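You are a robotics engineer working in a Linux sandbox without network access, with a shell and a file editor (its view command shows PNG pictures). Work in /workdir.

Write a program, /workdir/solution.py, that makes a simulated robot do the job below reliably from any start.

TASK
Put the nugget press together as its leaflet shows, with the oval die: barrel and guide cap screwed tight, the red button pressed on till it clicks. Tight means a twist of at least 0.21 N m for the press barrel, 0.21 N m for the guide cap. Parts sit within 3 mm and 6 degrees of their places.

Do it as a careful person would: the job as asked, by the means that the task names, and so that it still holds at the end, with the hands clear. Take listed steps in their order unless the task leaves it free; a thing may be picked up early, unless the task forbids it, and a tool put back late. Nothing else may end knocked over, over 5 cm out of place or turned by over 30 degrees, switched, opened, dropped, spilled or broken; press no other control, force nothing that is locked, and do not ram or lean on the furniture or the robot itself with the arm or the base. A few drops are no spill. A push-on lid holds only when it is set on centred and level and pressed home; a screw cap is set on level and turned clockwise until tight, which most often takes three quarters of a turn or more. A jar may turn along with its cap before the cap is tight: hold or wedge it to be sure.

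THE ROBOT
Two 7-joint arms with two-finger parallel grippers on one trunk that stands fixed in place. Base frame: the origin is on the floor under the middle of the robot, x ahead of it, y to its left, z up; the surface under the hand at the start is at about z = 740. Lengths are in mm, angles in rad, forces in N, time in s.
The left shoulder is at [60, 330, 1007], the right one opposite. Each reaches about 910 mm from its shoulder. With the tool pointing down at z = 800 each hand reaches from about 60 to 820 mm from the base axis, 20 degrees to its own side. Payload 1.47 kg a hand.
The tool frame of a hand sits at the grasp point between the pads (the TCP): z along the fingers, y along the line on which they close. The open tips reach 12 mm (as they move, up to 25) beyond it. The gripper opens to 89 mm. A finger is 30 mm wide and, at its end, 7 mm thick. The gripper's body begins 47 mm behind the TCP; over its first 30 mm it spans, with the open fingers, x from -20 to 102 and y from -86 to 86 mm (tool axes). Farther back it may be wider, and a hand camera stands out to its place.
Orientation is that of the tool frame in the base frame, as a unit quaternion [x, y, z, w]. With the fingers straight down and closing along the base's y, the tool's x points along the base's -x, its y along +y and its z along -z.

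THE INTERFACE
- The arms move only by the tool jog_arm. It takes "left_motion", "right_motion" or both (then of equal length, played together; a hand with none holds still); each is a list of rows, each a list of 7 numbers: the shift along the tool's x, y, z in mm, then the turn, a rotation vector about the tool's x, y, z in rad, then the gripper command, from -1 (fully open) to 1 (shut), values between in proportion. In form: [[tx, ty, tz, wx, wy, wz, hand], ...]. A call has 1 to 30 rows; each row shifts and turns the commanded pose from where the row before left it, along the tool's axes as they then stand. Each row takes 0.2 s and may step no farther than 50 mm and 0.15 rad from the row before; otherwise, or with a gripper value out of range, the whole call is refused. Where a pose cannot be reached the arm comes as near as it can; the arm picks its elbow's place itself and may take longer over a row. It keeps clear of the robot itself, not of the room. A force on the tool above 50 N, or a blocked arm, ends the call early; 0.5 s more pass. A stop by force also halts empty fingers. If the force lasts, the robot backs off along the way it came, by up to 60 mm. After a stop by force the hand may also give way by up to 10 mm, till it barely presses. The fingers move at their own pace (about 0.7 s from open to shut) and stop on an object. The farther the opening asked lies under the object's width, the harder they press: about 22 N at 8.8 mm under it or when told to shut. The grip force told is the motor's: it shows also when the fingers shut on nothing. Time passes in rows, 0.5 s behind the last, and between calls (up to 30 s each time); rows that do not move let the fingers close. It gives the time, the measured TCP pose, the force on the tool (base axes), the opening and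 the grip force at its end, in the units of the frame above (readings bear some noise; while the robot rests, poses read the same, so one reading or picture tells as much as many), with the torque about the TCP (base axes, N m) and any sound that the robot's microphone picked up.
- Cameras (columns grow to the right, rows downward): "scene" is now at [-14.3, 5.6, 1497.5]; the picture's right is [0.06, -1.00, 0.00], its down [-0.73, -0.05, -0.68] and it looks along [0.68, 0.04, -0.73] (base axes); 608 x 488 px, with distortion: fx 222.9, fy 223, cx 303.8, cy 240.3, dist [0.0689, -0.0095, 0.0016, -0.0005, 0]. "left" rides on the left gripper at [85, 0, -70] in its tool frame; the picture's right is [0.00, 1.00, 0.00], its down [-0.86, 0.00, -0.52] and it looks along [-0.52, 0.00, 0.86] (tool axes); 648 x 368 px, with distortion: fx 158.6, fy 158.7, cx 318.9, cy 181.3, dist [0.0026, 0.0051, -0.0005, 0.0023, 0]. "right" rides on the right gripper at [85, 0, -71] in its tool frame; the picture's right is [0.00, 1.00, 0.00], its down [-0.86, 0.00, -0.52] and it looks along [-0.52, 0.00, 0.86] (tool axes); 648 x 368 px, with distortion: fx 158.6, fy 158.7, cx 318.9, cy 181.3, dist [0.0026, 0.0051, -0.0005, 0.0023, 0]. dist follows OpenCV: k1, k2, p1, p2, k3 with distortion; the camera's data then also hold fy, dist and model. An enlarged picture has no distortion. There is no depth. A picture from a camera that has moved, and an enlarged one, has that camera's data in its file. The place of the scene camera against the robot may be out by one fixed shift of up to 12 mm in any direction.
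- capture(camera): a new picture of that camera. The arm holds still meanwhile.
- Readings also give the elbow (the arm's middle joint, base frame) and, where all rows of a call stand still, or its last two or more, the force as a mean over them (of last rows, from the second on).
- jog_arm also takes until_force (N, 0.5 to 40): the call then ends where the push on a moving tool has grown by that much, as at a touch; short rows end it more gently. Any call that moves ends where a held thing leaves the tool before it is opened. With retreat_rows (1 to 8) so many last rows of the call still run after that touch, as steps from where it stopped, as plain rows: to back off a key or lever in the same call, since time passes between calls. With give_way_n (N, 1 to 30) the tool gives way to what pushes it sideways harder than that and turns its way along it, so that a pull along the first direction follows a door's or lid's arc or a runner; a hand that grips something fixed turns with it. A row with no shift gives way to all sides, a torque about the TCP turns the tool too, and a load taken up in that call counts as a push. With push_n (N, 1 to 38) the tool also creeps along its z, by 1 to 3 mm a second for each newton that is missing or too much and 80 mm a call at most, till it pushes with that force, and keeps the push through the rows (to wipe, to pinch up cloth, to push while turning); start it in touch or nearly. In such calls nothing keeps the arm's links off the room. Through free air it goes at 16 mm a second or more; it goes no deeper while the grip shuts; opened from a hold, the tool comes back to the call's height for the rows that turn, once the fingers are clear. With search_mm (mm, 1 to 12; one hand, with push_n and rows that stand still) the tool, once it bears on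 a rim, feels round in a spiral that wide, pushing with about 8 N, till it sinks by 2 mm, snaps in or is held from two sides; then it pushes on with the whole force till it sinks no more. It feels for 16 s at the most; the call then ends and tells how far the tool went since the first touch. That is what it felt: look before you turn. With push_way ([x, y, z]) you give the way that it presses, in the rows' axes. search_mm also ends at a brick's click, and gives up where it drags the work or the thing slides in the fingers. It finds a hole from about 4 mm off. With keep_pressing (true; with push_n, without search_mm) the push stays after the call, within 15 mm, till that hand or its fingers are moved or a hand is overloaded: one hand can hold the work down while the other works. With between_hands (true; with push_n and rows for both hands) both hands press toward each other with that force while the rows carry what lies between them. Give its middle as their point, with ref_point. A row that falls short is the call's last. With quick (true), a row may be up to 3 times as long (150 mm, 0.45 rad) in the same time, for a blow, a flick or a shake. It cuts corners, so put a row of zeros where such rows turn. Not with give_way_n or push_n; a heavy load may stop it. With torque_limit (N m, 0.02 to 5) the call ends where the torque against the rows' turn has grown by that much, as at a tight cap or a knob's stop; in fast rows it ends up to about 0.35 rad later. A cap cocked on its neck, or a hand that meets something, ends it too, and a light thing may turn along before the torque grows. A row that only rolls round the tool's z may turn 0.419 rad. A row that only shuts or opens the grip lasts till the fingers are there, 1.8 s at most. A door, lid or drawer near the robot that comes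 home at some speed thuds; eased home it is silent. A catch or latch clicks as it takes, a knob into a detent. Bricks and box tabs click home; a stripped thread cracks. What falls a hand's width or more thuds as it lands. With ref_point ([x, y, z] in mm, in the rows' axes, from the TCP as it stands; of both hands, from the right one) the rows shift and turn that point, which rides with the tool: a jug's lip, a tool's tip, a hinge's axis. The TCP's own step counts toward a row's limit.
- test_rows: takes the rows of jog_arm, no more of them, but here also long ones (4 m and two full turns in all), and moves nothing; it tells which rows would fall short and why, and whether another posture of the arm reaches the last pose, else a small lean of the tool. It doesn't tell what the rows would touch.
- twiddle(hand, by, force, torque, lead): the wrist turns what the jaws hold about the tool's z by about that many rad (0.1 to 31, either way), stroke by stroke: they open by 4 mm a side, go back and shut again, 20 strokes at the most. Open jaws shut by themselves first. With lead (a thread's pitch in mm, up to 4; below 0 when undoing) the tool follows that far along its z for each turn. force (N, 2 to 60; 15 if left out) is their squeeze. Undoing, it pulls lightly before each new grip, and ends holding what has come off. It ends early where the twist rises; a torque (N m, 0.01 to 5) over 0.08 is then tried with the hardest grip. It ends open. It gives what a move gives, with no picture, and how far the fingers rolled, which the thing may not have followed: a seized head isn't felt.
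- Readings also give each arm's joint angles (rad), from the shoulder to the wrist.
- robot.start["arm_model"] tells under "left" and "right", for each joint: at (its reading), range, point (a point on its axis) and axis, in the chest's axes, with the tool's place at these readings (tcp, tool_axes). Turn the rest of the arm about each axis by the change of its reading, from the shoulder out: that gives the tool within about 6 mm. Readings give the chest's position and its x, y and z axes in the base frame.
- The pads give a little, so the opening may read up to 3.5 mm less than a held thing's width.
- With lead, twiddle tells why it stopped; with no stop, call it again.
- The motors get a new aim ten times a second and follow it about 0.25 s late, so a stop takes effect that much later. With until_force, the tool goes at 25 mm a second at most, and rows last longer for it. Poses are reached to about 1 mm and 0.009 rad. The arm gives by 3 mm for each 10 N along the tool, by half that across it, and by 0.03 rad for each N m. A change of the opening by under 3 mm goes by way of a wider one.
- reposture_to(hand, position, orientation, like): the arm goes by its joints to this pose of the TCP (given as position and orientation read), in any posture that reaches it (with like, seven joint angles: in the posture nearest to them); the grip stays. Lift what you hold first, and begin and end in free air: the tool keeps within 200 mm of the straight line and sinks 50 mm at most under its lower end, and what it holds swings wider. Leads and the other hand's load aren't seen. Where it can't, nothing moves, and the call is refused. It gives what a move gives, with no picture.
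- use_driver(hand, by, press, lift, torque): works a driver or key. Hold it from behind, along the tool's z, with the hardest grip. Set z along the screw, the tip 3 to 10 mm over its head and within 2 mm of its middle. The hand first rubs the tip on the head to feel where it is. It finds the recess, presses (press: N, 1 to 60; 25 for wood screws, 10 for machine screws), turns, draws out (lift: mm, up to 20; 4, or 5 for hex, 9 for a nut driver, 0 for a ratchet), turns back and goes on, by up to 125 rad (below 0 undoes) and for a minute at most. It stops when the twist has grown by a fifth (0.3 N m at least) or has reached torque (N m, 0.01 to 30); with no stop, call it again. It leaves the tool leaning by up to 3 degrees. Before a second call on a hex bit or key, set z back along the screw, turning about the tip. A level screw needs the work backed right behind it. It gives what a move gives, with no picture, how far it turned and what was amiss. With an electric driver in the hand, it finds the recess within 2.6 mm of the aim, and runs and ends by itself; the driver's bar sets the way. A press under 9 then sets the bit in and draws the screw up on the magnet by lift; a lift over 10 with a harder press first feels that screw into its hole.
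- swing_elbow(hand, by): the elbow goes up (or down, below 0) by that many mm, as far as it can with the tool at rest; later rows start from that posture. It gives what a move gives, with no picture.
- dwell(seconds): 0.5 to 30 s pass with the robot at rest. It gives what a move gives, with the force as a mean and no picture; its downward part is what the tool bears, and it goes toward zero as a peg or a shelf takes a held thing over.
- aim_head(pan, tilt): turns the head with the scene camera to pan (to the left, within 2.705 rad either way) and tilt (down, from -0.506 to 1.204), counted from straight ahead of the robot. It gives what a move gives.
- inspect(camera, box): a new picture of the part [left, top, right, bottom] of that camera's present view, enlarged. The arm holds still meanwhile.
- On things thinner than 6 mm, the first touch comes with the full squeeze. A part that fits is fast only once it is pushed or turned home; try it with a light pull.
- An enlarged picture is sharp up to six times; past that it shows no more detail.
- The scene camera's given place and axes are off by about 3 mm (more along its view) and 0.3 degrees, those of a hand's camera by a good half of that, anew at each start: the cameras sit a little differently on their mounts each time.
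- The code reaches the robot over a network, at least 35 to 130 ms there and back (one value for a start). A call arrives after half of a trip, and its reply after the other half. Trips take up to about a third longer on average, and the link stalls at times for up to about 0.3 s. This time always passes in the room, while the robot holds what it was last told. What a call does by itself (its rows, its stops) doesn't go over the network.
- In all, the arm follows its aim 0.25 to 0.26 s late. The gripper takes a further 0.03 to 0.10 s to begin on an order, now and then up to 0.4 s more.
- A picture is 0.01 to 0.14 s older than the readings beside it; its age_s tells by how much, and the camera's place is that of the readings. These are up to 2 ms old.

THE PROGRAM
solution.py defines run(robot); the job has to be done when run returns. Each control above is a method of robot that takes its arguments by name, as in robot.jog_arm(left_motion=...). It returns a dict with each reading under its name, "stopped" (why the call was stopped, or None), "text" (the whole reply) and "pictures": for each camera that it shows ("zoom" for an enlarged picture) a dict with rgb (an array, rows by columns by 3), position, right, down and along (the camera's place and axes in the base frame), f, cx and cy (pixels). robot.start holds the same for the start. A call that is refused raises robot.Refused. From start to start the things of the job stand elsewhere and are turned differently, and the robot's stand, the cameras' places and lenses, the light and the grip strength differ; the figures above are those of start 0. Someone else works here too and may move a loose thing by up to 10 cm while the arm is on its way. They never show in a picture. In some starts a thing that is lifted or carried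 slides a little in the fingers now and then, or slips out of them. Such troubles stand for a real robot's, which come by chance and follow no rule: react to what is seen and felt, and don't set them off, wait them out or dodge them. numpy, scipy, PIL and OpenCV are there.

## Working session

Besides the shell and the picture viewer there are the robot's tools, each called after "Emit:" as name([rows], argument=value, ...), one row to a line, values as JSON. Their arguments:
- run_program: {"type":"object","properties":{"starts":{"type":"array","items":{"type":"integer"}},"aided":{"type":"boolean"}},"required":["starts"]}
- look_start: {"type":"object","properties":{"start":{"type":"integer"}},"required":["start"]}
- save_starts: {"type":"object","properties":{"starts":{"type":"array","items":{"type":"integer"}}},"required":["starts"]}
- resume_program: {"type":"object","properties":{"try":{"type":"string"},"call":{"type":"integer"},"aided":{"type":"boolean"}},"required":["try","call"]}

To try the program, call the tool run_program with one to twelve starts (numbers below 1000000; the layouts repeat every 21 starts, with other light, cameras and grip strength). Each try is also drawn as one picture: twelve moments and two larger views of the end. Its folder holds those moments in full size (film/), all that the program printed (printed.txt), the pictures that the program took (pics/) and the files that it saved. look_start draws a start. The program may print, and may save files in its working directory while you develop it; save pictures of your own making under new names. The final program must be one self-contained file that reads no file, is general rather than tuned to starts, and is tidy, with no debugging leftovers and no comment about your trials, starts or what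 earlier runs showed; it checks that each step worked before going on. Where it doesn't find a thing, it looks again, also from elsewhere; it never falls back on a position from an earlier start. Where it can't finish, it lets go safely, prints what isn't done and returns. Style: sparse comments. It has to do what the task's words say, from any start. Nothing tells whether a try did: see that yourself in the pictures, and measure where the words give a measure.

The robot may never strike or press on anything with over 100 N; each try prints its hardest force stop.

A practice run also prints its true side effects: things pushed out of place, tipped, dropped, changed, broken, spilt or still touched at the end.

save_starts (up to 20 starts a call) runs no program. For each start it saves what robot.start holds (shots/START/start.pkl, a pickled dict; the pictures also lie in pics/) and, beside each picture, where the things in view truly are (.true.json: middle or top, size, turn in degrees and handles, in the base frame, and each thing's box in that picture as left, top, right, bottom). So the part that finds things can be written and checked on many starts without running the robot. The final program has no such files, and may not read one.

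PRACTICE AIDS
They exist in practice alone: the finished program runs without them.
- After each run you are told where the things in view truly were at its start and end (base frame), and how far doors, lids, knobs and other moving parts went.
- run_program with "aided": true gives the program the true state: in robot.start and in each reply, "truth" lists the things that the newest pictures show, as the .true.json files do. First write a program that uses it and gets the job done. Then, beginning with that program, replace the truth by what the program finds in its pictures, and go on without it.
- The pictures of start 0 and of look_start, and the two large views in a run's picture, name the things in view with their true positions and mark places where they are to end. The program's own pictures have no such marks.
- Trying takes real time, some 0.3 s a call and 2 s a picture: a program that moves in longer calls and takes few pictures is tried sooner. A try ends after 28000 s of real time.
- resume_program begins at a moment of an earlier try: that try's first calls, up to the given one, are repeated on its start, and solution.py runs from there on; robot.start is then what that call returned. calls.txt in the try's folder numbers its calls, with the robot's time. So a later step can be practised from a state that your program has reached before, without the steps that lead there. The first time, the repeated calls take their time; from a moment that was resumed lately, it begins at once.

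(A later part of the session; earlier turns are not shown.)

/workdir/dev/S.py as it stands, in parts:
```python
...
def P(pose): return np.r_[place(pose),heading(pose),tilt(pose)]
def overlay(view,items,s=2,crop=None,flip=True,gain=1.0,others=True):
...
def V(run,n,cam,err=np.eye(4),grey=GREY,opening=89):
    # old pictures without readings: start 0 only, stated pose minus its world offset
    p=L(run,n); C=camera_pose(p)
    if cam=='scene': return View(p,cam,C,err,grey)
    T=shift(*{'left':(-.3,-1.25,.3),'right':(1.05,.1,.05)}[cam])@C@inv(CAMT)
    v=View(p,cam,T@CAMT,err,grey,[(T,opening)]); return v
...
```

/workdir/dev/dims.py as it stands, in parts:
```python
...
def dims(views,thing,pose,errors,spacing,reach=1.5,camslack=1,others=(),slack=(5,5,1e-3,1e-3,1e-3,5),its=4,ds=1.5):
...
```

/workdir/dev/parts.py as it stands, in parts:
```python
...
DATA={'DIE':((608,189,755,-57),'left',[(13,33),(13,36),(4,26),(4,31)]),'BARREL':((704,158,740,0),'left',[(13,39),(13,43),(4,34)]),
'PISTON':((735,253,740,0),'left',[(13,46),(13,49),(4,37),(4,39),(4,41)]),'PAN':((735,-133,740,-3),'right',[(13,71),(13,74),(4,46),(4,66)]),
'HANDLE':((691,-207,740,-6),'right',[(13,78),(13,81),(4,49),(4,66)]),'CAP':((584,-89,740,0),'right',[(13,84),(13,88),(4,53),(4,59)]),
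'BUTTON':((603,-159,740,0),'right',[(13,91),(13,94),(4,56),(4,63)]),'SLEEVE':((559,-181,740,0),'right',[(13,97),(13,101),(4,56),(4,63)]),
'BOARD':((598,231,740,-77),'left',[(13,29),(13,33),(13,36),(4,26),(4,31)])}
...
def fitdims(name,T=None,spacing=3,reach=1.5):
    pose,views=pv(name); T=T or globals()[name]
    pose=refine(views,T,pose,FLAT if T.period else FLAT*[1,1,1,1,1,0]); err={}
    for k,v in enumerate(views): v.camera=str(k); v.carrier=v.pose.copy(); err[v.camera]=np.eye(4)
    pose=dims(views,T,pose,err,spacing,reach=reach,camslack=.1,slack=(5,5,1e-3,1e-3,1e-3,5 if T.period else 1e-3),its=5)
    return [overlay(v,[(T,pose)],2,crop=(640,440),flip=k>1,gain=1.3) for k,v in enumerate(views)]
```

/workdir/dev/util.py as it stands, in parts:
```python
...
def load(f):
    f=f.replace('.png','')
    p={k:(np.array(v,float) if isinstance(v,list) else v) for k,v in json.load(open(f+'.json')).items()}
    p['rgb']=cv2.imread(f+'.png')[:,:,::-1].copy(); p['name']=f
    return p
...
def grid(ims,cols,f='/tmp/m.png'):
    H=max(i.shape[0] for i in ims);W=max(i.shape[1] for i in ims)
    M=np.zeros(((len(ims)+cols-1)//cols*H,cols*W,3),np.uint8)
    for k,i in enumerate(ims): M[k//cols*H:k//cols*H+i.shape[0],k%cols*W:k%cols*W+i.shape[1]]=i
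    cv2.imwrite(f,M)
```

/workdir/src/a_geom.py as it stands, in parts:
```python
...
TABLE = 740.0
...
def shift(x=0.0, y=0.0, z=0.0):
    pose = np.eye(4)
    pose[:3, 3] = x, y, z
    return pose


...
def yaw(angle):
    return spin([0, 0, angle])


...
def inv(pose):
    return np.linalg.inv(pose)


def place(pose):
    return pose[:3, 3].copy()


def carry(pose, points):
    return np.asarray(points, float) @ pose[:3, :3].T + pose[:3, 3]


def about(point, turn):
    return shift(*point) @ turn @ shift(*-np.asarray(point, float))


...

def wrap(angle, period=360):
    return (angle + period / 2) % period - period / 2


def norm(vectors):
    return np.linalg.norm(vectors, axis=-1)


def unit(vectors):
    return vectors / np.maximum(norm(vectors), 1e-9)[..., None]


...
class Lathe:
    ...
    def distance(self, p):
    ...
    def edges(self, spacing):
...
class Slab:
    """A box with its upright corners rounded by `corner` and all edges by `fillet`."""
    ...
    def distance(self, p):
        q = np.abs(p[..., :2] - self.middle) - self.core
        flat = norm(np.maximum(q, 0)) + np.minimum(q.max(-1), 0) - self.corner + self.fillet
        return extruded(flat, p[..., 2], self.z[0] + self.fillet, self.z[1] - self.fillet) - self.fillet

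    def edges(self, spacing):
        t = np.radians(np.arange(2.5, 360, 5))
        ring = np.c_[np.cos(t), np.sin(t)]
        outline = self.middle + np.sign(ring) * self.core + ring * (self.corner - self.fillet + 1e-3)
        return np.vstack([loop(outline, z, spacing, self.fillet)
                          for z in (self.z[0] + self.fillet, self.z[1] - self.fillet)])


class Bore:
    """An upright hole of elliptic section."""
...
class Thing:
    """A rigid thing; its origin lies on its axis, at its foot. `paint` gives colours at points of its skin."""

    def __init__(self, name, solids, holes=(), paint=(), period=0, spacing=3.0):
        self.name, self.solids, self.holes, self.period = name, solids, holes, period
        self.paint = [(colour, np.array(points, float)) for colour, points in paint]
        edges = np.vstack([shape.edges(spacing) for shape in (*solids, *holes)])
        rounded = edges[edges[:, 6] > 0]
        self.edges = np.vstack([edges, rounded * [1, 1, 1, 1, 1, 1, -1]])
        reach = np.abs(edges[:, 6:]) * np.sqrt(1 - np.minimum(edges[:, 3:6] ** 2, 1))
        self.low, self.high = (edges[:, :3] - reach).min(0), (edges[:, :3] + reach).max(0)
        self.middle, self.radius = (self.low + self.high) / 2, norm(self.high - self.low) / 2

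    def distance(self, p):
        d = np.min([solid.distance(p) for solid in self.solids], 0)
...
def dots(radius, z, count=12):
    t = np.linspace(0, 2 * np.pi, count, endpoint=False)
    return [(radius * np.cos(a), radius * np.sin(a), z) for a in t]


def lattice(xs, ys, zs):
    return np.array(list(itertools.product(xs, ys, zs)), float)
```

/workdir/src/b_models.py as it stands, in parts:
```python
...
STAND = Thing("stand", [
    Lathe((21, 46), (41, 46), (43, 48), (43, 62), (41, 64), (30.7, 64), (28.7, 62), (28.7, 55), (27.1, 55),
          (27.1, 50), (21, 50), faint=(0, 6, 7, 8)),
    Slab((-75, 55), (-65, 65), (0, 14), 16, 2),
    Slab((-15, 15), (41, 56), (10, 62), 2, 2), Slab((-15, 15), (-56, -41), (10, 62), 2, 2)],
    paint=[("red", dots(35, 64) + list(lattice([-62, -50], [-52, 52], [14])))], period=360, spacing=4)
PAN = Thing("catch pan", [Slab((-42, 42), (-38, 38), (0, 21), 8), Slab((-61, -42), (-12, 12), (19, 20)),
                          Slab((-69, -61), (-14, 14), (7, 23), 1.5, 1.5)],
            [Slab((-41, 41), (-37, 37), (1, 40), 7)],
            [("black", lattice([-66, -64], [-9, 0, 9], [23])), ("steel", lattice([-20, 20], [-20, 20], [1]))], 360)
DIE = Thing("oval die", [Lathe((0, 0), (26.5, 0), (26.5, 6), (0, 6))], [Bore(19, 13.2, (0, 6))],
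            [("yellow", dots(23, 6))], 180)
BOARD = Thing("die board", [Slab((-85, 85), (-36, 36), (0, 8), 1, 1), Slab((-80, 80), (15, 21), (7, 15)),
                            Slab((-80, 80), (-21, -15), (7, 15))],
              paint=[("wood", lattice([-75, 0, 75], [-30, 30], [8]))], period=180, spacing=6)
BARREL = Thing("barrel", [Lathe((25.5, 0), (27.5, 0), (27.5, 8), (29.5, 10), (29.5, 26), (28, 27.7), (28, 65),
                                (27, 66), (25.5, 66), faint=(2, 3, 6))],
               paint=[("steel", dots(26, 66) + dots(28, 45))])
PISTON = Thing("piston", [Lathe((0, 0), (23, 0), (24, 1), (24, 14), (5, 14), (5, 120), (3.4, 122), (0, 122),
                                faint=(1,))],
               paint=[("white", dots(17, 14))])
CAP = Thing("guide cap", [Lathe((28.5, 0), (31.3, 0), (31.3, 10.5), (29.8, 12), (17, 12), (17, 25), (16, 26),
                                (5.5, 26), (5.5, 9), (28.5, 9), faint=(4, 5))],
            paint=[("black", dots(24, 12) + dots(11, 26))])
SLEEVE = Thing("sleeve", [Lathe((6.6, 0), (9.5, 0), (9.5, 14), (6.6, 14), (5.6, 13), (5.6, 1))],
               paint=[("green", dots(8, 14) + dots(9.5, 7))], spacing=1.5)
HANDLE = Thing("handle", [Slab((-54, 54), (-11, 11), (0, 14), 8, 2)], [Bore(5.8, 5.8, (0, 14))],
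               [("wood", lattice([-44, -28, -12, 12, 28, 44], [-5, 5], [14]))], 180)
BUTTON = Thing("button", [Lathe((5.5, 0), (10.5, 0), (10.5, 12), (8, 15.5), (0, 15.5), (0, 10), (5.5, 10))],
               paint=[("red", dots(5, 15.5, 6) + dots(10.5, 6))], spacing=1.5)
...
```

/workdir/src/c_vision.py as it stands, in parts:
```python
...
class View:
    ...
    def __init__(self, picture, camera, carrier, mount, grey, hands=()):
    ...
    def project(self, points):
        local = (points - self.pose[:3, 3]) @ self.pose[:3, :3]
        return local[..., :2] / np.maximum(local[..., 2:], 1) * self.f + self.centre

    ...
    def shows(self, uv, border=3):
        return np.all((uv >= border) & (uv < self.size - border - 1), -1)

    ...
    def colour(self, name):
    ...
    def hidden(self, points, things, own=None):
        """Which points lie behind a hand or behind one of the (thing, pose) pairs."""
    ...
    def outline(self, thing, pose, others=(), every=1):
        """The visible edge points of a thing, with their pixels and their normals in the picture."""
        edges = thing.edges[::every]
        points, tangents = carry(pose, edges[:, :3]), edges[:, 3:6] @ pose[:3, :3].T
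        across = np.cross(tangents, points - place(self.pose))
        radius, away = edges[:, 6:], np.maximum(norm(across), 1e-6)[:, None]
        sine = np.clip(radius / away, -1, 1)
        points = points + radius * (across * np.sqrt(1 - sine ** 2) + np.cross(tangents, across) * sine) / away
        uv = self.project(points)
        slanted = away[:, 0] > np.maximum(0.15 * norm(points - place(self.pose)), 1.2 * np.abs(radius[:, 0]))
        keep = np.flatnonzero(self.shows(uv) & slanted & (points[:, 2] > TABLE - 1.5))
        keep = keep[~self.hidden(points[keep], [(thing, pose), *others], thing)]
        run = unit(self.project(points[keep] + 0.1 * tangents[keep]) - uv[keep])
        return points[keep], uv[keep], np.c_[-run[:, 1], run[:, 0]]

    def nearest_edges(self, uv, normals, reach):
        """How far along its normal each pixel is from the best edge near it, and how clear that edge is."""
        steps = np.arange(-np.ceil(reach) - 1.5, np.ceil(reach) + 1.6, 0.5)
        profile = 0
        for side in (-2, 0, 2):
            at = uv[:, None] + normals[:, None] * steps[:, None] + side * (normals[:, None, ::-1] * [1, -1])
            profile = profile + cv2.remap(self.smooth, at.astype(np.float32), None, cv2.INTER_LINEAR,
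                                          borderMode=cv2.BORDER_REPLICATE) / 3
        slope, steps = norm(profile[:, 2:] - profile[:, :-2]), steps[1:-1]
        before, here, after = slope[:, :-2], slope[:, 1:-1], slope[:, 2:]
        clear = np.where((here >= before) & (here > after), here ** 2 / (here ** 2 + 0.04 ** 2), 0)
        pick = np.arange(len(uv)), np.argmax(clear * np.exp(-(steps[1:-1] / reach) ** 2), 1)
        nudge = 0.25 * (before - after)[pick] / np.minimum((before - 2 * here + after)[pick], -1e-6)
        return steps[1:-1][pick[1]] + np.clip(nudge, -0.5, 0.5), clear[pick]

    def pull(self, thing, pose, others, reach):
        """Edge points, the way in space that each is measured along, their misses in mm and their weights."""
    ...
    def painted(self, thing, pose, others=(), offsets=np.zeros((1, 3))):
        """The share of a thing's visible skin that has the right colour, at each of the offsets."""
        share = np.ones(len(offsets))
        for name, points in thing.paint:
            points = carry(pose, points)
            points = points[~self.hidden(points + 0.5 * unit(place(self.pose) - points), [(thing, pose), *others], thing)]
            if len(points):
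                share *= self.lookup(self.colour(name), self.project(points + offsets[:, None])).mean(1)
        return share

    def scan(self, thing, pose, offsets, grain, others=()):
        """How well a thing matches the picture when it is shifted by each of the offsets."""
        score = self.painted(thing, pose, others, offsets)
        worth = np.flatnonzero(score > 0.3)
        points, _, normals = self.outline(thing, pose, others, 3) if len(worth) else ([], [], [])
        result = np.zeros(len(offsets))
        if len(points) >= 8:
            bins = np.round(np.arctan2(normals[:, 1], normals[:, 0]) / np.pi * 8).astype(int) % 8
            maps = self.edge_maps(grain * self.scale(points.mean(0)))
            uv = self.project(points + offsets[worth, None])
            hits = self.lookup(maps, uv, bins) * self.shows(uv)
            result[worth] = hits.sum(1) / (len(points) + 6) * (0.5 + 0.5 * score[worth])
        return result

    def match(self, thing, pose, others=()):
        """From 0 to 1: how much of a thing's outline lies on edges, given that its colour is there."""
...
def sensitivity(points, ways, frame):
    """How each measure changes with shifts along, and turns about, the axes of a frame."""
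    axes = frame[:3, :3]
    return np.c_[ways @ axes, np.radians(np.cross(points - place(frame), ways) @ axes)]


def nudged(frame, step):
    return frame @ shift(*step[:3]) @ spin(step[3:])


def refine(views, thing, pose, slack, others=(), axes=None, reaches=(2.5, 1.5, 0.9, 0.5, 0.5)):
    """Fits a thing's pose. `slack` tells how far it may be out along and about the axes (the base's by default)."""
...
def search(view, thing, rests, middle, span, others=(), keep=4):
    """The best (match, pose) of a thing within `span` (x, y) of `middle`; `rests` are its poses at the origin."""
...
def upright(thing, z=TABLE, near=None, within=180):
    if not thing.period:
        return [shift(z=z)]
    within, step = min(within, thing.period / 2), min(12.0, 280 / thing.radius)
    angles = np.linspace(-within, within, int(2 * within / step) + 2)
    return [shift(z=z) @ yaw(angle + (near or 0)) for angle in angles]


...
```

View /tmp/m.png

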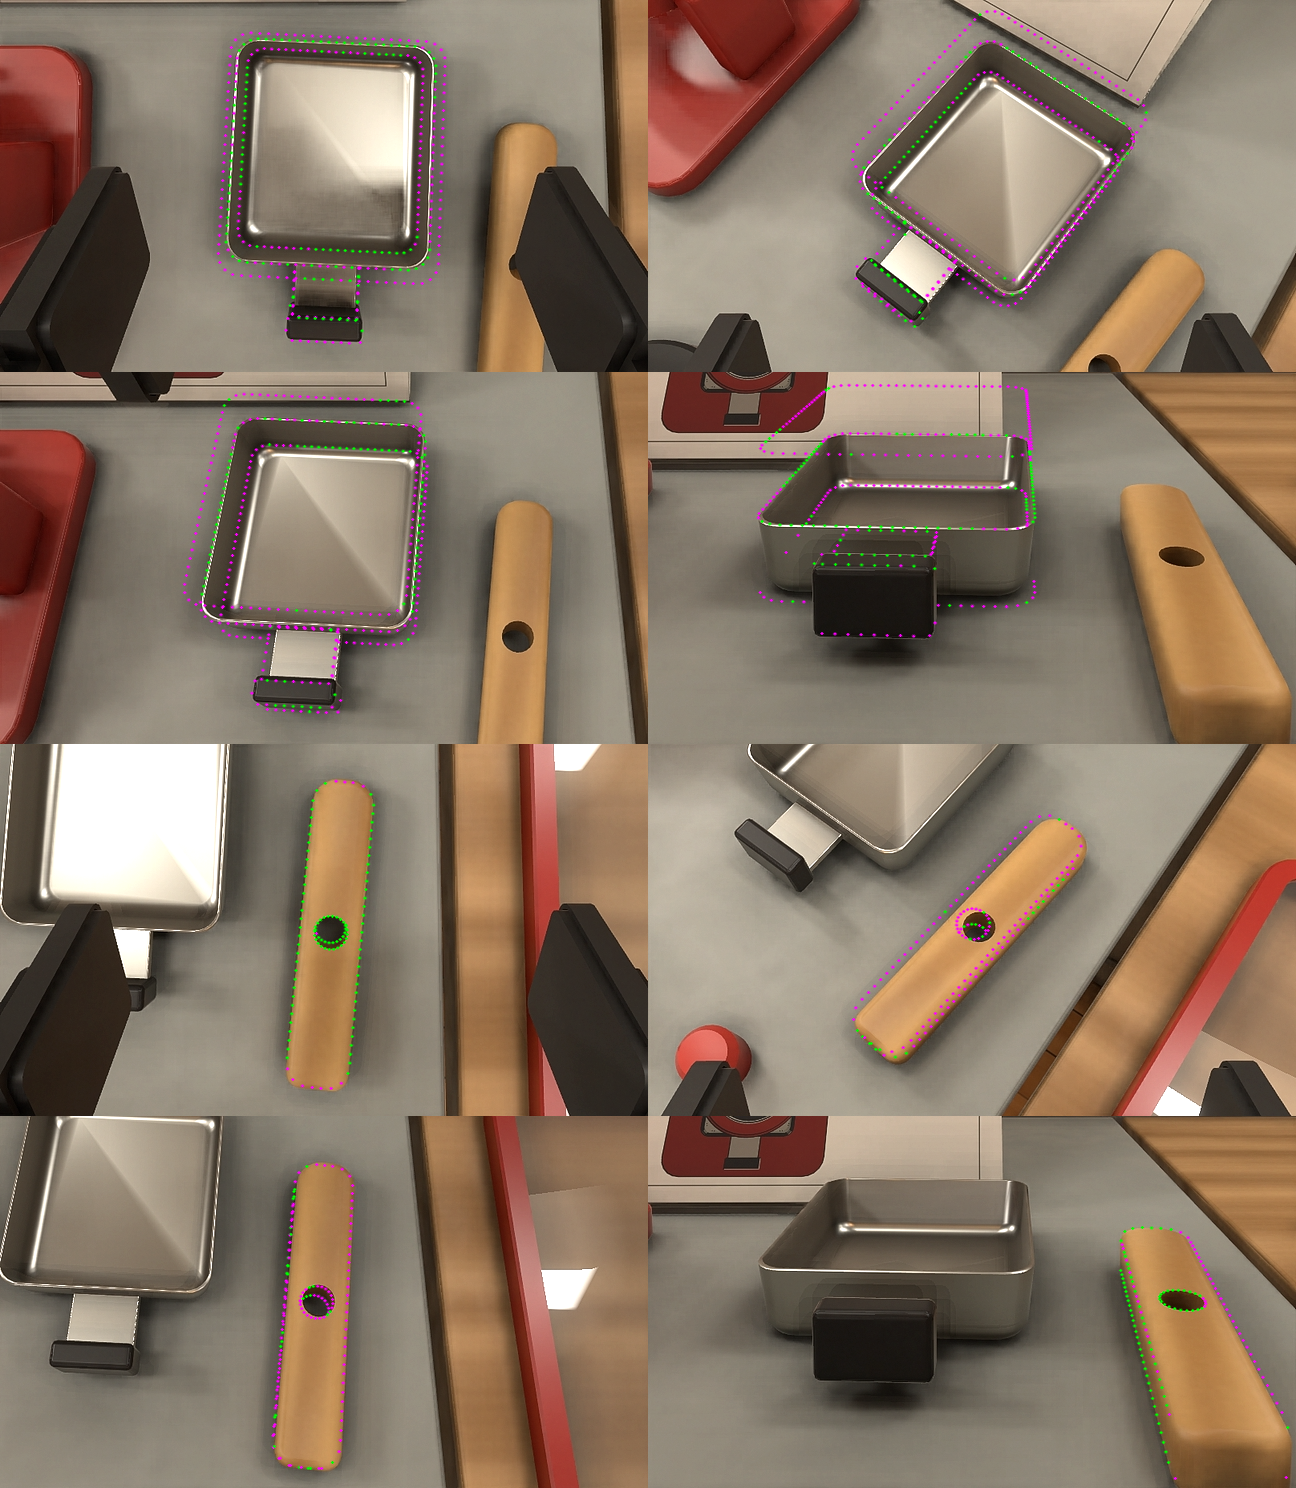

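```bash
cd /workdir && python - <<'E'
s=open('/workdir/src/b_models.py').read()
a=s.index('PAN = ');b=s.index('DIE = ')
s=s[:a]+'''PAN = Thing("catch pan", [Slab((-42, 42), (-38, 38), (19.5, 20.3), 8), Slab((-41.5, 41.5), (-37.5, 37.5), (0, 20), 8, 3),
                          Slab((-61, -42), (-12, 12), (18.5, 19.5)), Slab((-69, -61), (-14, 14), (6.5, 22.5), 1.5, 1.5)],
            paint=[("black", lattice([-66, -64], [-9, 0, 9], [22.5])), ("steel", lattice([-20, 20], [-20, 20], [20.3]))],
            period=360)
'''+s[b:]
s=s.replace('(0, 14), 8, 2)], [Bore(5.8, 5.8','(0, 14), 5, 3.5)], [Bore(5.6, 5.6').replace('(31.3, 10.5), (29.8, 12), (17, 12)','(31.3, 10.7), (29.6, 12.5), (17, 12.5)').replace('dots(24, 12)','dots(24, 12.5)')
open('/workdir/src/b_models.py','w').write(s)
E
cat > /tmp/a.py <<'E'
import sys; sys.path.insert(0,'/workdir/dev')
from parts import *
DATA['HANDLE'][2].pop(1)
fitdims('HANDLE'); fitdims('PAN'); fitdims('BOARD',spacing=6,reach=2.5)
ims=[]
for n in (6,7):
    v=V(13,n,'scene',grey=np.array([140,138,128],np.float32)); items=[]
    print(np.median(v.rgb[330:420,420:560].reshape(-1,3),0))
    for T in (STAND,PAN,DIE,BOARD,BARREL,PISTON,CAP,SLEEVE,HANDLE,BUTTON):
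        t=time.time()
        rests=upright(T,755 if T is DIE else 740,within=20 if T is STAND else 180)
        m,p=search(v,T,rests,np.array([660,30.]),(200,360))
        print(n,T.name,'%.2f'%m,p is not None and P(p),'%.1fs'%(time.time()-t))
        if m>.2: items.append((T,p))
    ims.append(overlay(v,items,1))
grid(ims,2)
E
python /tmp/a.py
```

```text
handle [ 691.14 -206.98  740.     -5.8     0.  ]
  (0, 'y', 3.5)          n  109 clear 0.94 hit 0.70  dr  0.13(0.08) dz -0.02(0.57)
  (0, 'x-', 3.5)         n    5 clear 0.93 hit 0.93  dr  0.74(0.23) dz -0.02(1.50)
  (0, 'x+', 10.5)        n   15 clear 0.82 hit 0.54  dr -0.21(0.34) dz  0.13(0.42)
  (0, 'y', 10.5)         n  211 clear 0.92 hit 0.78  dr  0.02(0.04) dz  0.23(0.39)
  (0, 'x-', 10.5)        n   10 clear 0.91 hit 0.91  dr  0.83(0.22) dz  0.43(0.72)
  (1, 'a', 0.0)          n   11 clear 0.90 hit 0.90  dr  0.13(0.30) dz -0.09(1.36)
  (1, 'b', 0.0)          n   13 clear 0.97 hit 0.75  dr  0.17(0.21) dz -0.12(1.32)
  (1, 'a', 14.0)         n   33 clear 1.00 hit 1.00  dr  0.06(0.09) dz -0.20(0.29)
  (1, 'b', 14.0)         n   36 clear 1.00 hit 1.00  dr  0.06(0.07) dz -0.16(0.31)
catch pan [ 735.52 -132.58  740.     -2.62    0.  ]
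  (0, 'x+', 19.5)        n   63 clear 0.97 hit 0.97  dr  0.11(0.20) dz -0.36(0.40)
  (0, 'c', 19.5)         n   42 clear 0.96 hit 0.76  dr -0.27(0.11) dz  0.37(0.27)
  (0, 'y', 19.5)         n  168 clear 0.95 hit 0.90  dr  0.13(0.08) dz  0.19(0.37)
  (0, 'x-', 19.5)        n   84 clear 0.98 hit 0.95  dr -0.10(0.12) dz  0.55(0.21)
  (0, 'x+', 20.3)        n   84 clear 0.96 hit 0.90  dr -0.17(0.16) dz -0.56(0.25)
  (0, 'c', 20.3)         n   48 clear 0.96 hit 0.70  dr -0.25(0.11) dz -0.33(0.24)
  (0, 'y', 20.3)         n  192 clear 0.95 hit 0.90  dr  0.13(0.08) dz -0.62(0.30)
  (0, 'x-', 20.3)        n   84 clear 0.98 hit 0.95  dr -0.10(0.12) dz -0.25(0.21)
  (1, 'c', 3.0)          n    7 clear 0.70 hit 0.33  dr -0.23(0.48) dz -0.13(0.57)
  (1, 'y', 3.0)          n   48 clear 0.96 hit 0.46  dr -0.19(0.14) dz  0.25(1.40)
  (1, 'x-', 3.0)         n   34 clear 0.76 hit 0.60  dr -0.30(0.19) dz -0.92(0.29)
  (1, 'c', 17.0)         n    8 clear 0.99 hit 0.50  dr  0.25(0.25) dz  0.67(0.89)
  (1, 'y', 17.0)         n   57 clear 0.98 hit 0.98  dr  0.50(0.13) dz  0.27(0.44)
  (1, 'x-', 17.0)        n   54 clear 0.99 hit 0.97  dr -0.04(0.13) dz  1.56(0.38)
  (2, 'y', 18.5)         n   28 clear 0.50 hit 0.40  dr -0.48(0.15) dz -0.79(0.99)
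  (2, 'x+', 18.5)        n   14 clear 0.99 hit 0.92  dr  0.47(0.36) dz  0.14(1.43)
  (2, 'c', 19.5)         n    6 clear 0.81 hit 0.81  dr  0.00(0.28) dz  0.53(0.43)
  (2, 'y', 19.5)         n   45 clear 0.38 hit 0.11  dr -0.34(0.19) dz -0.05(0.69)
  (2, 'x-', 19.5)        n   14 clear 0.93 hit 0.93  dr  0.19(0.18) dz -1.31(0.54)
  (2, 'x+', 19.5)        n   28 clear 0.97 hit 0.91  dr  0.13(0.15) dz  0.53(0.24)
  (3, 'x-', 8.0)         n   24 clear 0.87 hit 0.62  dr  0.03(0.22) dz -0.44(0.27)
  (3, 'c', 21.0)         n    7 clear 0.97 hit 0.55  dr -0.20(0.27) dz -0.15(0.42)
  (3, 'y', 21.0)         n    8 clear 0.99 hit 0.86  dr -0.15(0.17) dz -0.54(0.58)
  (3, 'x-', 21.0)        n   32 clear 0.97 hit 0.97  dr -0.11(0.15) dz -0.37(0.23)
  (3, 'x+', 21.0)        n   32 clear 0.96 hit 0.90  dr -0.43(0.16) dz  0.23(0.23)
die board [597.74 231.56 740.   -76.67   0.  ]
  (0, 'y', 1.0)          n   22 clear 0.90 hit 0.86  dr  0.27(0.14) dz  0.24(0.30)
  (0, 'x+', 1.0)         n   11 clear 0.97 hit 0.97  dr  0.44(0.77) dz -0.01(1.50)
  (0, 'y', 7.0)          n  152 clear 0.92 hit 0.78  dr -0.15(0.05) dz -1.28(0.24)
  (0, 'x+', 7.0)         n   51 clear 0.94 hit 0.93  dr  0.73(0.73) dz -0.82(0.48)
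  (1, 'c', 15.0)         n   10 clear 0.74 hit 0.29  dr -1.55(0.54) dz  0.64(0.39)
  (1, 'y', 15.0)         n  177 clear 0.65 hit 0.46  dr -0.23(0.05) dz -0.73(0.24)
  (2, 'c', 15.0)         n   10 clear 0.67 hit 0.15  dr -1.48(0.57) dz -0.45(0.45)
  (2, 'y', 15.0)         n  177 clear 0.69 hit 0.47  dr -0.22(0.04) dz -0.67(0.24)
[155. 148. 129.]
6 stand 0.74 [729.7   30.97 740.     0.46   0.  ] 21.1s
6 catch pan 0.56 [ 717.93  -71.75  740.   -179.3     0.  ] 56.2s
6 oval die 0.88 [612.72 190.52 755.   -55.81   0.  ] 10.5s
6 die board 0.48 [596.24 230.91 740.   -75.54   0.  ] 33.9s
6 barrel 0.59 [709.85 160.2  740.    -0.     0.  ] 3.0s
6 piston 0.71 [740.36 256.27 740.    -0.     0.  ] 1.9s
6 guide cap 0.40 [761.7  172.17 740.    -0.     0.  ] 1.9s
6 sleeve 0.00 False 0.5s
6 handle 0.56 [565.95 255.57 740.   -77.04   0.  ] 13.9s
6 button 0.45 [770.26  86.53 740.    -0.     0.  ] 0.8s
[149. 111.  80.]
7 stand 0.75 [729.58  31.14 740.    -0.22   0.  ] 23.0s
7 catch pan 0.70 [ 742.1  -133.55  740.     -3.76    0.  ] 58.8s
7 oval die 0.40 [618.71 170.54 755.   -18.01   0.  ] 13.7s
7 die board 0.27 [ 804.73 -331.19  740.    -90.59    0.  ] 38.6s
7 barrel 0.65 [709.27 160.26 740.    -0.     0.  ] 3.2s
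7 piston 0.25 [831.82 133.94 740.     0.     0.  ] 2.1s
7 guide cap 0.74 [589.37 -89.14 740.     0.     0.  ] 2.0s
7 sleeve 0.77 [ 563.69 -182.34  740.      0.      0.  ] 0.5s
7 handle 0.71 [ 698.33 -208.33  740.     -5.82    0.  ] 16.6s
7 button 0.84 [ 608.09 -160.31  740.      0.      0.  ] 1.0s
```

View /tmp/m.png

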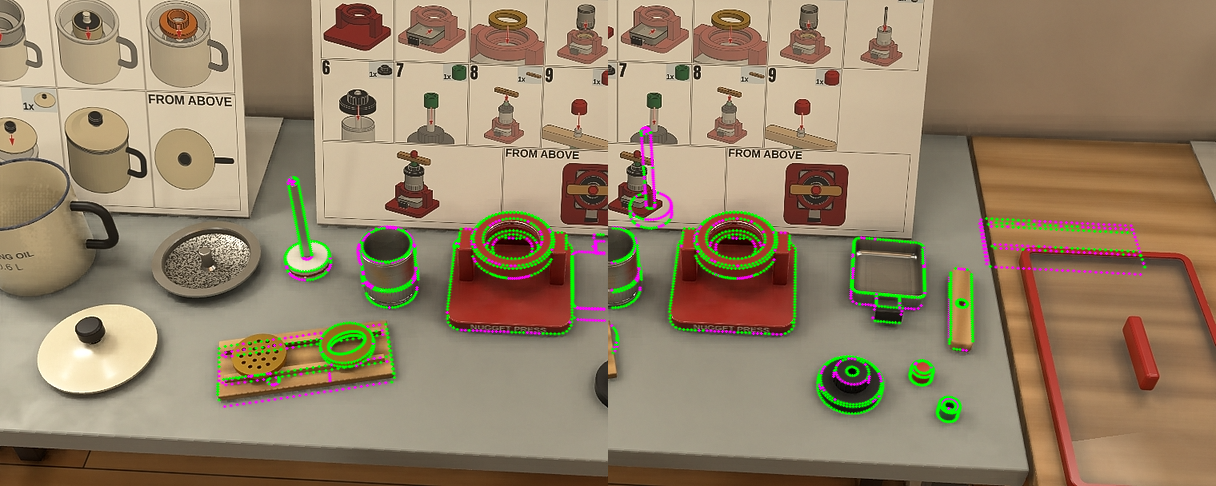

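```bash
cd /workdir
python - <<'E'
import pickle,numpy as np
st=pickle.load(open('shots/0/start.pkl','rb'))
print(st.keys()); print(st['text'])
for h in ('left','right'):
    m=st['arm_model'][h]
    print(h,type(m)); print(m)
print({k:(v if k!='rgb' else v.shape) for k,v in st['pictures']['scene'].items()})
for s in range(20):
    st=pickle.load(open(f'shots/{s}/start.pkl','rb')); p=st['pictures']['scene']
    print(s,p['position'],np.round(p['along'],2),p['f'],p['rgb'].shape,st['pictures']['left']['f'],st['pictures']['left']['rgb'].shape,st['head pan, tilt'])
log=pickle.load(open('runs/014_start0/log.pkl','rb')); print(log[0][1]['text'])
E
grep -h ">>" runs/0*/printed.txt | cut -c1-330 | sort | uniq -c | sort -rn | awk '{$1="";print}' | cut -c1-330 | sed 's/[-0-9.]\+/N/g' | sort | uniq | head -20
```

```text
dict_keys(['stopped', 'text', 'clock', 'left_position', 'left_orientation', 'left_contact_force', 'left_wrist_torque', 'left_grip_width', 'left_grip_force', 'left_joint angles', 'left_elbow', 'right_position', 'right_orientation', 'right_contact_force', 'right_wrist_torque', 'right_grip_width', 'right_grip_force', 'right_joint angles', 'right_elbow', 'chest position', 'chest axes', 'head pan, tilt', 'pictures', 'arm_model'])
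clock: 0.0
left_position: [445.4, 126.0, 1018.6]
left_orientation: [0.0, 1.0, 0.0, 0.0]
left_contact_force: [0.3, -0.5, 0.5]
left_wrist_torque: [-0.03, -0.02, 0.03]
left_grip_width: 89.0
left_grip_force: 0.1
left_joint angles: [0.709, -0.143, -0.209, 2.044, -0.031, 1.237, -2.628]
left_elbow: [75.5, 331.0, 1303.3]
right_position: [425.1, -183.3, 1078.2]
right_orientation: [0.0, 1.0, 0.0, 0.0]
right_contact_force: [0.5, 1.2, 1.1]
right_wrist_torque: [0.0, 0.02, 0.01]
right_grip_width: 88.8
right_grip_force: 0.1
right_joint angles: [1.442, -0.48, -0.829, 2.005, -0.349, 1.48, -2.436]
right_elbow: [84.9, -440.6, 1280.9]
chest position: [0.1, -0.0, 1007.0]
chest axes: [[1.0, 0.0004, 0.0], [-0.0004, 1.0, 0.0], [0.0, 0.0, 1.0]]
head pan, tilt: [0.065, 0.819]
left <class 'dict'>
{'at': [0.70948, -0.14312, -0.20857, 2.04448, -0.03142, 1.23744, -2.62794], 'range': [[-3.05433, 3.05433], [-2.02458, 2.05949], [-3.05433, 3.05433], [-0.05236, 3.15905], [-3.05433, 3.05433], [-1.65806, 3.10669], [-3.05433, 3.05433]], 'point': [[60.0, 330.0, 0.0], [60.0, 330.0, 0.0], [28.3, 357.2, 290.0], [73.9, 332.4, 297.3], [379.2, 163.1, 258.5], [379.2, 163.1, 258.5], [445.4, 125.8, 161.5]], 'axis': [[0.0, 0.0, -1.0], [0.6514, 0.7587, 0.0], [0.1083, -0.0929, -0.9898], [0.4818, 0.8758, -0.0296], [-0.8232, 0.4639, 0.3272], [0.4909, 0.8712, 0.0], [0.0, 0.0, 1.0]], 'slides': [False, False, False, False, False, False, False], 'tcp': [445.4, 125.8, 11.7], 'tool_axes': [[-1.0, -0.0005, 0.0], [-0.0005, 1.0, 0.0], [0.0, 0.0, -1.0]]}
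right <class 'dict'>
{'at': [1.44251, -0.48014, -0.82921, 2.00469, -0.34976, 1.48039, -2.43578], 'range': [[-3.05433, 3.05433], [-2.02458, 2.05949], [-3.05433, 3.05433], [-0.05236, 3.15905], [-3.05433, 3.05433], [-1.65806, 3.10669], [-3.05433, 3.05433]], 'point': [[60.0, -330.0, 0.0], [60.0, -330.0, 0.0], [42.7, -464.2, 259.9], [85.1, -438.0, 276.3], [366.9, -232.7, 318.0], [366.9, -232.7, 318.0], [424.8, -183.4, 221.1]], 'axis': [[0.0, 0.0, 1.0], [-0.9918, 0.128, 0.0], [-0.0591, -0.4581, 0.8869], [-0.5861, 0.7351, 0.3406], [0.758, 0.646, -0.0898], [-0.6487, 0.7611, -0.0007], [0.0009, -0.0002, -1.0]], 'slides': [False, False, False, False, False, False, False], 'tcp': [425.0, -183.4, 71.3], 'tool_axes': [[-1.0, 0.0, -0.0009], [0.0, 1.0, -0.0002], [0.0009, -0.0002, -1.0]]}
{'position': array([ -14.3,    5.6, 1497.5]), 'right': array([ 0.0642, -0.9979,  0.    ]), 'down': array([-0.7291, -0.0469, -0.6828]), 'along': array([ 0.6814,  0.0439, -0.7306]), 'f': 222.9, 'cx': 303.8, 'cy': 240.3, 'fy': 223.0, 'dist': array([ 0.0689, -0.0095,  0.0016, -0.0005,  0.    ]), 'model': 'radial', 'age_s': 0.105, 'rgb': (488, 608, 3)}
0 [ -14.3    5.6 1497.5] [ 0.68  0.04 -0.73] 222.9 (488, 608, 3) 158.6 (368, 648, 3) [0.065, 0.819]
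1 [ -16.4  -13.6 1495.6] [ 0.66 -0.1  -0.75] 248.1 (488, 608, 3) 158.6 (368, 648, 3) [-0.157, 0.841]
2 [-1.660e+01 -1.300e+00  1.494e+03] [ 0.65 -0.01 -0.76] 302.7 (488, 608, 3) 158.6 (368, 648, 3) [-0.014, 0.86]
3 [ -14.9    3.9 1496.5] [ 0.67  0.03 -0.74] 259.5 (488, 608, 3) 158.6 (368, 648, 3) [0.045, 0.833]
4 [  -7.3  -15.9 1512.3] [ 0.78 -0.13 -0.61] 235.7 (488, 608, 3) 158.6 (368, 648, 3) [-0.166, 0.658]
5 [ -17.9   20.4 1495.6] [ 0.65  0.16 -0.75] 228.9 (488, 608, 3) 158.6 (368, 648, 3) [0.237, 0.841]
6 [ -15.2    2.8 1496. ] [ 0.67  0.02 -0.74] 276.4 (488, 608, 3) 158.6 (368, 648, 3) [0.031, 0.836]
7 [ -18.7    7.5 1491.5] [ 0.63  0.06 -0.78] 274.0 (488, 608, 3) 158.6 (368, 648, 3) [0.091, 0.89]
8 [ -11.5  -31.1 1511.5] [ 0.74 -0.25 -0.62] 255.2 (488, 608, 3) 158.6 (368, 648, 3) [-0.33, 0.667]
9 [ -26.3   16.1 1484.1] [ 0.54  0.12 -0.83] 275.1 (488, 608, 3) 158.6 (368, 648, 3) [0.209, 0.983]
10 [ -14.6    7.9 1497.4] [ 0.68  0.06 -0.73] 228.7 (488, 608, 3) 158.6 (368, 648, 3) [0.091, 0.82]
11 [ -14.2    3.2 1497.4] [ 0.68  0.03 -0.73] 244.2 (488, 608, 3) 158.6 (368, 648, 3) [0.037, 0.82]
12 [ -15.9   -4.1 1494.9] [ 0.66 -0.03 -0.75] 242.3 (488, 608, 3) 158.6 (368, 648, 3) [-0.047, 0.85]
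13 [ -14.6    3.9 1496.8] [ 0.68  0.03 -0.74] 227.2 (488, 608, 3) 158.6 (368, 648, 3) [0.045, 0.827]
14 [ -14.6   -9.9 1497.5] [ 0.68 -0.08 -0.73] 232.1 (488, 608, 3) 158.6 (368, 648, 3) [-0.113, 0.82]
15 [ -14.6    3.  1496.8] [ 0.68  0.02 -0.74] 243.5 (488, 608, 3) 158.6 (368, 648, 3) [0.035, 0.827]
16 [ -16.4  -11.2 1495.1] [ 0.66 -0.09 -0.75] 273.3 (488, 608, 3) 158.6 (368, 648, 3) [-0.131, 0.848]
17 [-2.1700e+01  1.0000e+00  1.4874e+03] [ 0.59  0.01 -0.81] 295.7 (488, 608, 3) 158.6 (368, 648, 3) [0.012, 0.939]
18 [ -14.4    3.3 1497.1] [ 0.68  0.03 -0.73] 260.3 (488, 608, 3) 158.6 (368, 648, 3) [0.038, 0.824]
19 [-1.5300e+01  3.0000e-01  1.4958e+03] [ 0.67  0.   -0.74] 229.5 (488, 608, 3) 158.6 (368, 648, 3) [0.003, 0.84]
clock: 5.5
left_position: [642.8, 28.5, 917.8]
left_orientation: [-0.002, 0.924, 0.0, 0.383]
left_contact_force: [-0.2, 0.7, 0.0]
left_mean force: [0.01, 0.03, -0.03]
left_wrist_torque: [-0.02, 0.01, -0.03]
left_grip_width: 89.0
left_grip_force: 0.1
left_joint angles: [0.84, 0.401, -0.38, 1.93, -1.03, 0.267, -1.667]
left_elbow: [181.3, 223.1, 1257.3]
right_position: [400.1, -398.7, 1050.0]
right_orientation: [0.0, 1.0, 0.0, 0.0]
right_contact_force: [0.3, 0.2, 0.4]
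right_mean force: [-0.1, 0.06, 0.02]
right_wrist_torque: [-0.01, 0.01, 0.01]
right_grip_width: 88.8
right_grip_force: 0.0
right_joint angles: [1.103, -0.881, -0.866, 2.185, -0.63, 1.613, -2.712]
right_elbow: [4.4, -528.4, 1220.4]
chest position: [0.1, -0.0, 1007.0]
chest axes: [[1.0, 0.0, 0.0], [0.0, 1.0, 0.0], [0.0, 0.0, 1.0]]
head pan, tilt: [0.065, 0.819]
 >> ["stopped in row N (right hand): the force on the tool changed by as much as was asked; the commanded pose now lies on the row's line, as far along as the tool got"]
 >> ['heard: snap']
 >> ['right hand out of reach, approached as far as the arm can: row N (row N: joint N, N at its end (N is at the shoulder); short by N mm and N rad)']
 >> ['right hand out of reach, approached as far as the arm can: row N (row N: the arm is stretched; short by N mm and N rad)']
 >> ['stopped in row N (left hand): the torque grew by the amount asked; the commanded pose is now the measured one']
 >> ['stopped in row N (right hand): the torque grew by the amount asked; the commanded pose is now the measured one']
```

```bash
cd /workdir && python - <<'E'
s=open('src/a_geom.py').read()
s=s.replace('''def wrap(angle''','''def raised(pose, height):
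    return shift(z=height) @ pose


def turned(pose, pivot, angle):
    return about(pivot, yaw(angle)) @ pose


def wrap(angle''')
s=s.replace('''    def __init__(self, name, solids, holes=(), paint=(), period=0, spacing=3.0):''','''    def __init__(self, name, solids, holes=(), paint=(), period=0, spacing=3.0):
        # `period` is the turn after which it looks the same again; 0 for round things.''')
s=s.replace('''        self.middle, self.radius = (self.low + self.high) / 2, norm(self.high - self.low) / 2
''','''        self.middle, self.radius = (self.low + self.high) / 2, norm(self.high - self.low) / 2
        self.box = np.c_[self.low, self.high]
''')
s+='''

def skin(boxes, spacing=10):
    """Points all over the faces of boxes."""
    faces = []
    for box in boxes:
        ticks = [np.linspace(low, high, int(np.ceil((high - low) / spacing)) + 1) for low, high in box]
        points = np.stack(np.meshgrid(*ticks), -1).reshape(-1, 3)
        faces.append(points[np.any(points[..., None] == np.array(box), axis=(1, 2))])
    return np.vstack(faces)


def clearance(points, things, enough=30):
    """The least distance from the points to the (thing, pose) pairs, if that is less than enough."""
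    for thing, pose in things:
        local = carry(inv(pose), points)
        local = local[np.all((local > thing.low - enough) & (local < thing.high + enough), 1)]
        if len(local):
            enough = min(enough, thing.distance(local).min())
    return enough
'''
open('src/a_geom.py','w').write(s)

s=open('src/c_vision.py').read()
s=s.replace('''            points = points[~self.hidden(points + 0.5 * unit(place(self.pose) - points), [(thing, pose), *others], thing)]
''','''            points = points[~self.hidden(points, others)]
''')
s=s.replace('''        """The visible edge points of a thing, with their pixels and their normals in the picture."""''','''        """The edge points of a thing that nothing hides, with their pixels and their normals in the picture."""''')
s=s.replace("keep = np.flatnonzero(self.shows(uv) & slanted & (points[:, 2] > TABLE - 1.5))","keep = np.flatnonzero(slanted & (points[:, 2] > TABLE - 3))")
s=s.replace('''        return steps[1:-1][pick[1]] + np.clip(nudge, -0.5, 0.5), clear[pick]''','''        return steps[1:-1][pick[1]] + np.clip(nudge, -0.5, 0.5), clear[pick] * self.shows(uv)''')
s=s.replace('''        score = self.painted(thing, pose, others, offsets)
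        worth = np.flatnonzero(score > 0.3)
''','''        score = self.painted(thing, pose, others, offsets)
        worth = np.flatnonzero(score > 0.35)
''')
a=s.index('FLAT = ')
s=s[:a]+'''def best_fit(view, thing, found, slack, others=(), axes=None, keep=4, allowed=None):
    """Refines the most promising of the (score, pose) pairs and gives the best (match, pose)."""
    tried, best = [], (0.0, None)
    for score, pose in sorted(found, key=lambda item: -item[0]):
        if score <= 0 or len(tried) == keep:
            break
        if sum(norm(place(pose) - place(other)) < 10 for other in tried) < 2 and (not allowed or allowed(pose)):
            tried.append(pose)
            pose = refine([view], thing, pose, slack, others, axes)
            best = max(best, (view.match(thing, pose, others), pose), key=lambda item: item[0])
    return best


def peak(view, thing, pose, offsets, grain, others):
    scores = view.scan(thing, pose, offsets, grain, others)
    return scores.max(), shift(*offsets[scores.argmax()]) @ pose


FLAT = np.array([5.0, 5, 0, 0, 0, 8])


def search(view, thing, rests, middle, span, others=()):
    """The best (match, pose) of a thing within `span` (x, y) of `middle`; `rests` are its poses at the origin."""
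    cell, grain = 90.0, 2.0 if thing.radius < 50 else 3.0
    counts = np.maximum(np.round(2 * np.asarray(span) / cell), 1).astype(int)
    half = np.asarray(span) / counts
    offsets = lattice(*(np.arange(-h, h + grain, grain) for h in half), [0])
    reach = skin([np.c_[-np.r_[half, 0] - thing.radius, np.r_[half, 0] + thing.radius]], 1000)
    found = []
    for index in itertools.product(*map(range, counts)):
        centre = shift(*(middle[:2] - span + half * (2 * np.array(index) + 1)))
        uv = np.clip(view.project(carry(centre @ rests[0], thing.middle) + reach), 0, view.size).astype(int)
        (left, top), (right, bottom) = uv.min(0), uv.max(0)
        if all(view.colour(name)[top:bottom, left:right].sum() > 20 for name, _ in thing.paint):
            found += [peak(view, thing, centre @ rest, offsets, grain, others if counts.max() == 1 else ())
                      for rest in rests]
    return best_fit(view, thing, found, FLAT, others,
                    allowed=lambda pose: clearance(carry(pose, thing.edges[:, :3]), others) > -4)


def upright(thing, z=TABLE, near=0.0, within=180):
    if not thing.period:
        return [shift(z=z) @ yaw(near)]
    within, step = min(within, thing.period / 2), min(12.0, 280 / thing.radius)
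    return [shift(z=z) @ yaw(near + angle) for angle in np.linspace(-within, within, 2 * int(within / step + 0.9) + 1)]


def calibrate(sightings, thing, pose, mounts):
    """Fits a thing's place together with the cameras' mounts, from views and the pose that each one suggests."""
    cameras = sorted({view.camera for view in sightings})
    prior = np.diag(1 / np.maximum(np.r_[4 * FLAT, np.tile([3, 3, 4, 0.2, 0.2, 0.2], len(cameras))], 1e-3) ** 2)
    total = np.zeros(len(prior))
    for reach in (0.7, 1.0, 0.7, 0.5, 0.5):
        normal, rhs = prior.copy(), -prior @ total
        for view, seen in sightings.items():
            seen = pose if total.any() else seen
            points, ways, miss, weight = view.pull(thing, seen, (), reach)
            miss = miss + np.sum(ways * (points - carry(pose @ inv(seen), points)), 1)
            rows = np.zeros((len(points), len(prior)))
            column = 6 + 6 * cameras.index(view.camera)
            rows[:, :6] = sensitivity(points, ways, pose)
            rows[:, column:column + 6] = -sensitivity(points, ways, view.pose)
            normal += (rows.T * weight) @ rows
            rhs += (rows.T * weight) @ miss
        step = np.linalg.solve(normal, rhs)
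        total += step
        pose = nudged(pose, step[:6])
        for camera, part in zip(cameras, step[6:].reshape(-1, 6)):
            mounts[camera] = nudged(mounts[camera], part)
        for view in sightings:
            view.pose = view.carrier @ mounts[view.camera]
    return pose
'''
open('src/c_vision.py','w').write(s)

s=open('src/b_models.py').read()
s=s.replace('''BOARD = Thing("die board", [Slab((-85, 85), (-36, 36), (0, 8), 1, 1), Slab((-80, 80), (15, 21), (7, 15)),
                            Slab((-80, 80), (-21, -15), (7, 15))],
              paint=[("wood", lattice([-75, 0, 75], [-30, 30], [8]))], period=180, spacing=6)''','''BOARD = Thing("die board", [Slab((-85, 85), (-36, 36), (0, 7), 1, 1), Slab((-78, 78), (15, 21), (6, 14.5)),
                            Slab((-78, 78), (-21, -15), (6, 14.5))],
              paint=[("wood", lattice([-75, 0, 75], [-30, 30], [7]))], period=180, spacing=6)''')
open('src/b_models.py','w').write(s)
E
cat > /tmp/a.py <<'E'
import sys; sys.path.insert(0,'/workdir/dev')
from S import *
for n in (6,7,8):
    v=V(13,n,'scene',grey=np.array([150,146,130],np.float32)); items=[]
    for T in (STAND,DIE,BOARD,BARREL,PISTON,CAP,PAN,SLEEVE,HANDLE,BUTTON):
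        t=time.time()
        rests=upright(T,754.5 if T is DIE else 740,within=10 if T is STAND else 40 if T is PAN else 180)
        if T is BOARD: m,p=search(v,T,rests,place(items[-1][1]),np.array([45,45]),items)
        else: m,p=search(v,T,rests,np.array([660,30.]),np.array([200,360]),items)
        print(n,T.name,'%.2f'%m,p is not None and P(p),'%.1fs'%(time.time()-t))
        if m>.4: items.append((T,p))
E
python /tmp/a.py
```

```text
6 stand 0.74 [729.64  30.97 740.     0.46   0.  ] 10.6s
6 oval die 0.89 [613.14 190.64 754.5  -55.61   0.  ] 7.4s
6 die board 0.62 [602.37 232.55 740.   -76.66   0.  ] 2.2s
6 barrel 0.59 [708.85 159.91 740.     0.01   0.  ] 2.2s
6 piston 0.70 [739.45 255.98 740.     0.01   0.  ] 1.1s
6 guide cap 0.30 [735.64 385.62 740.     0.01   0.  ] 2.1s
6 catch pan 0.50 [829.91 369.84 740.     0.7    0.  ] 11.9s
6 sleeve 0.00 False 0.0s
6 handle 0.42 [580.51 195.03 740.   -76.38   0.  ] 7.2s
6 button 0.37 [834.74 -59.96 740.     0.     0.  ] 1.0s
7 stand 0.75 [729.54  31.15 740.    -0.18   0.  ] 9.6s
7 oval die 0.17 [ 813.5  -275.75  754.5   -82.01    0.  ] 7.3s
7 die board 0.00 False 1.8s
7 barrel 0.26 [723.19 116.39 740.     0.01   0.  ] 2.6s
7 piston 0.29 [863.05  44.91 740.     0.     0.  ] 1.3s
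7 guide cap 0.73 [589.38 -89.14 740.     0.01   0.  ] 1.7s
7 catch pan 0.72 [ 742.06 -132.99  740.     -3.34    0.  ] 11.1s
7 sleeve 0.77 [ 563.7  -182.34  740.      0.      0.  ] 0.3s
7 handle 0.69 [ 697.65 -208.24  740.     -5.77    0.  ] 10.4s
7 button 0.84 [ 608.09 -160.31  740.      0.02    0.  ] 0.9s
8 stand 0.72 [729.74  31.89 740.     0.19   0.  ] 8.4s
8 oval die 0.78 [592.93 275.69 754.5   -1.92   0.  ] 10.1s
8 die board 0.65 [603.44 230.05 740.   -76.6    0.  ] 2.2s
8 barrel 0.72 [710.3  161.26 740.    -0.01   0.  ] 2.1s
8 piston 0.69 [740.21 257.04 740.    -0.02   0.  ] 1.7s
8 guide cap 0.68 [589.81 -88.54 740.    -0.01   0.  ] 1.8s
8 catch pan 0.78 [ 742.25 -132.78  740.     -3.1     0.  ] 11.3s
8 sleeve 0.67 [ 564.19 -181.79  740.     -0.      0.  ] 0.3s
8 handle 0.83 [ 697.37 -207.59  740.     -5.95    0.  ] 11.4s
8 button 0.82 [ 608.67 -159.85  740.      0.01    0.  ] 1.0s
```

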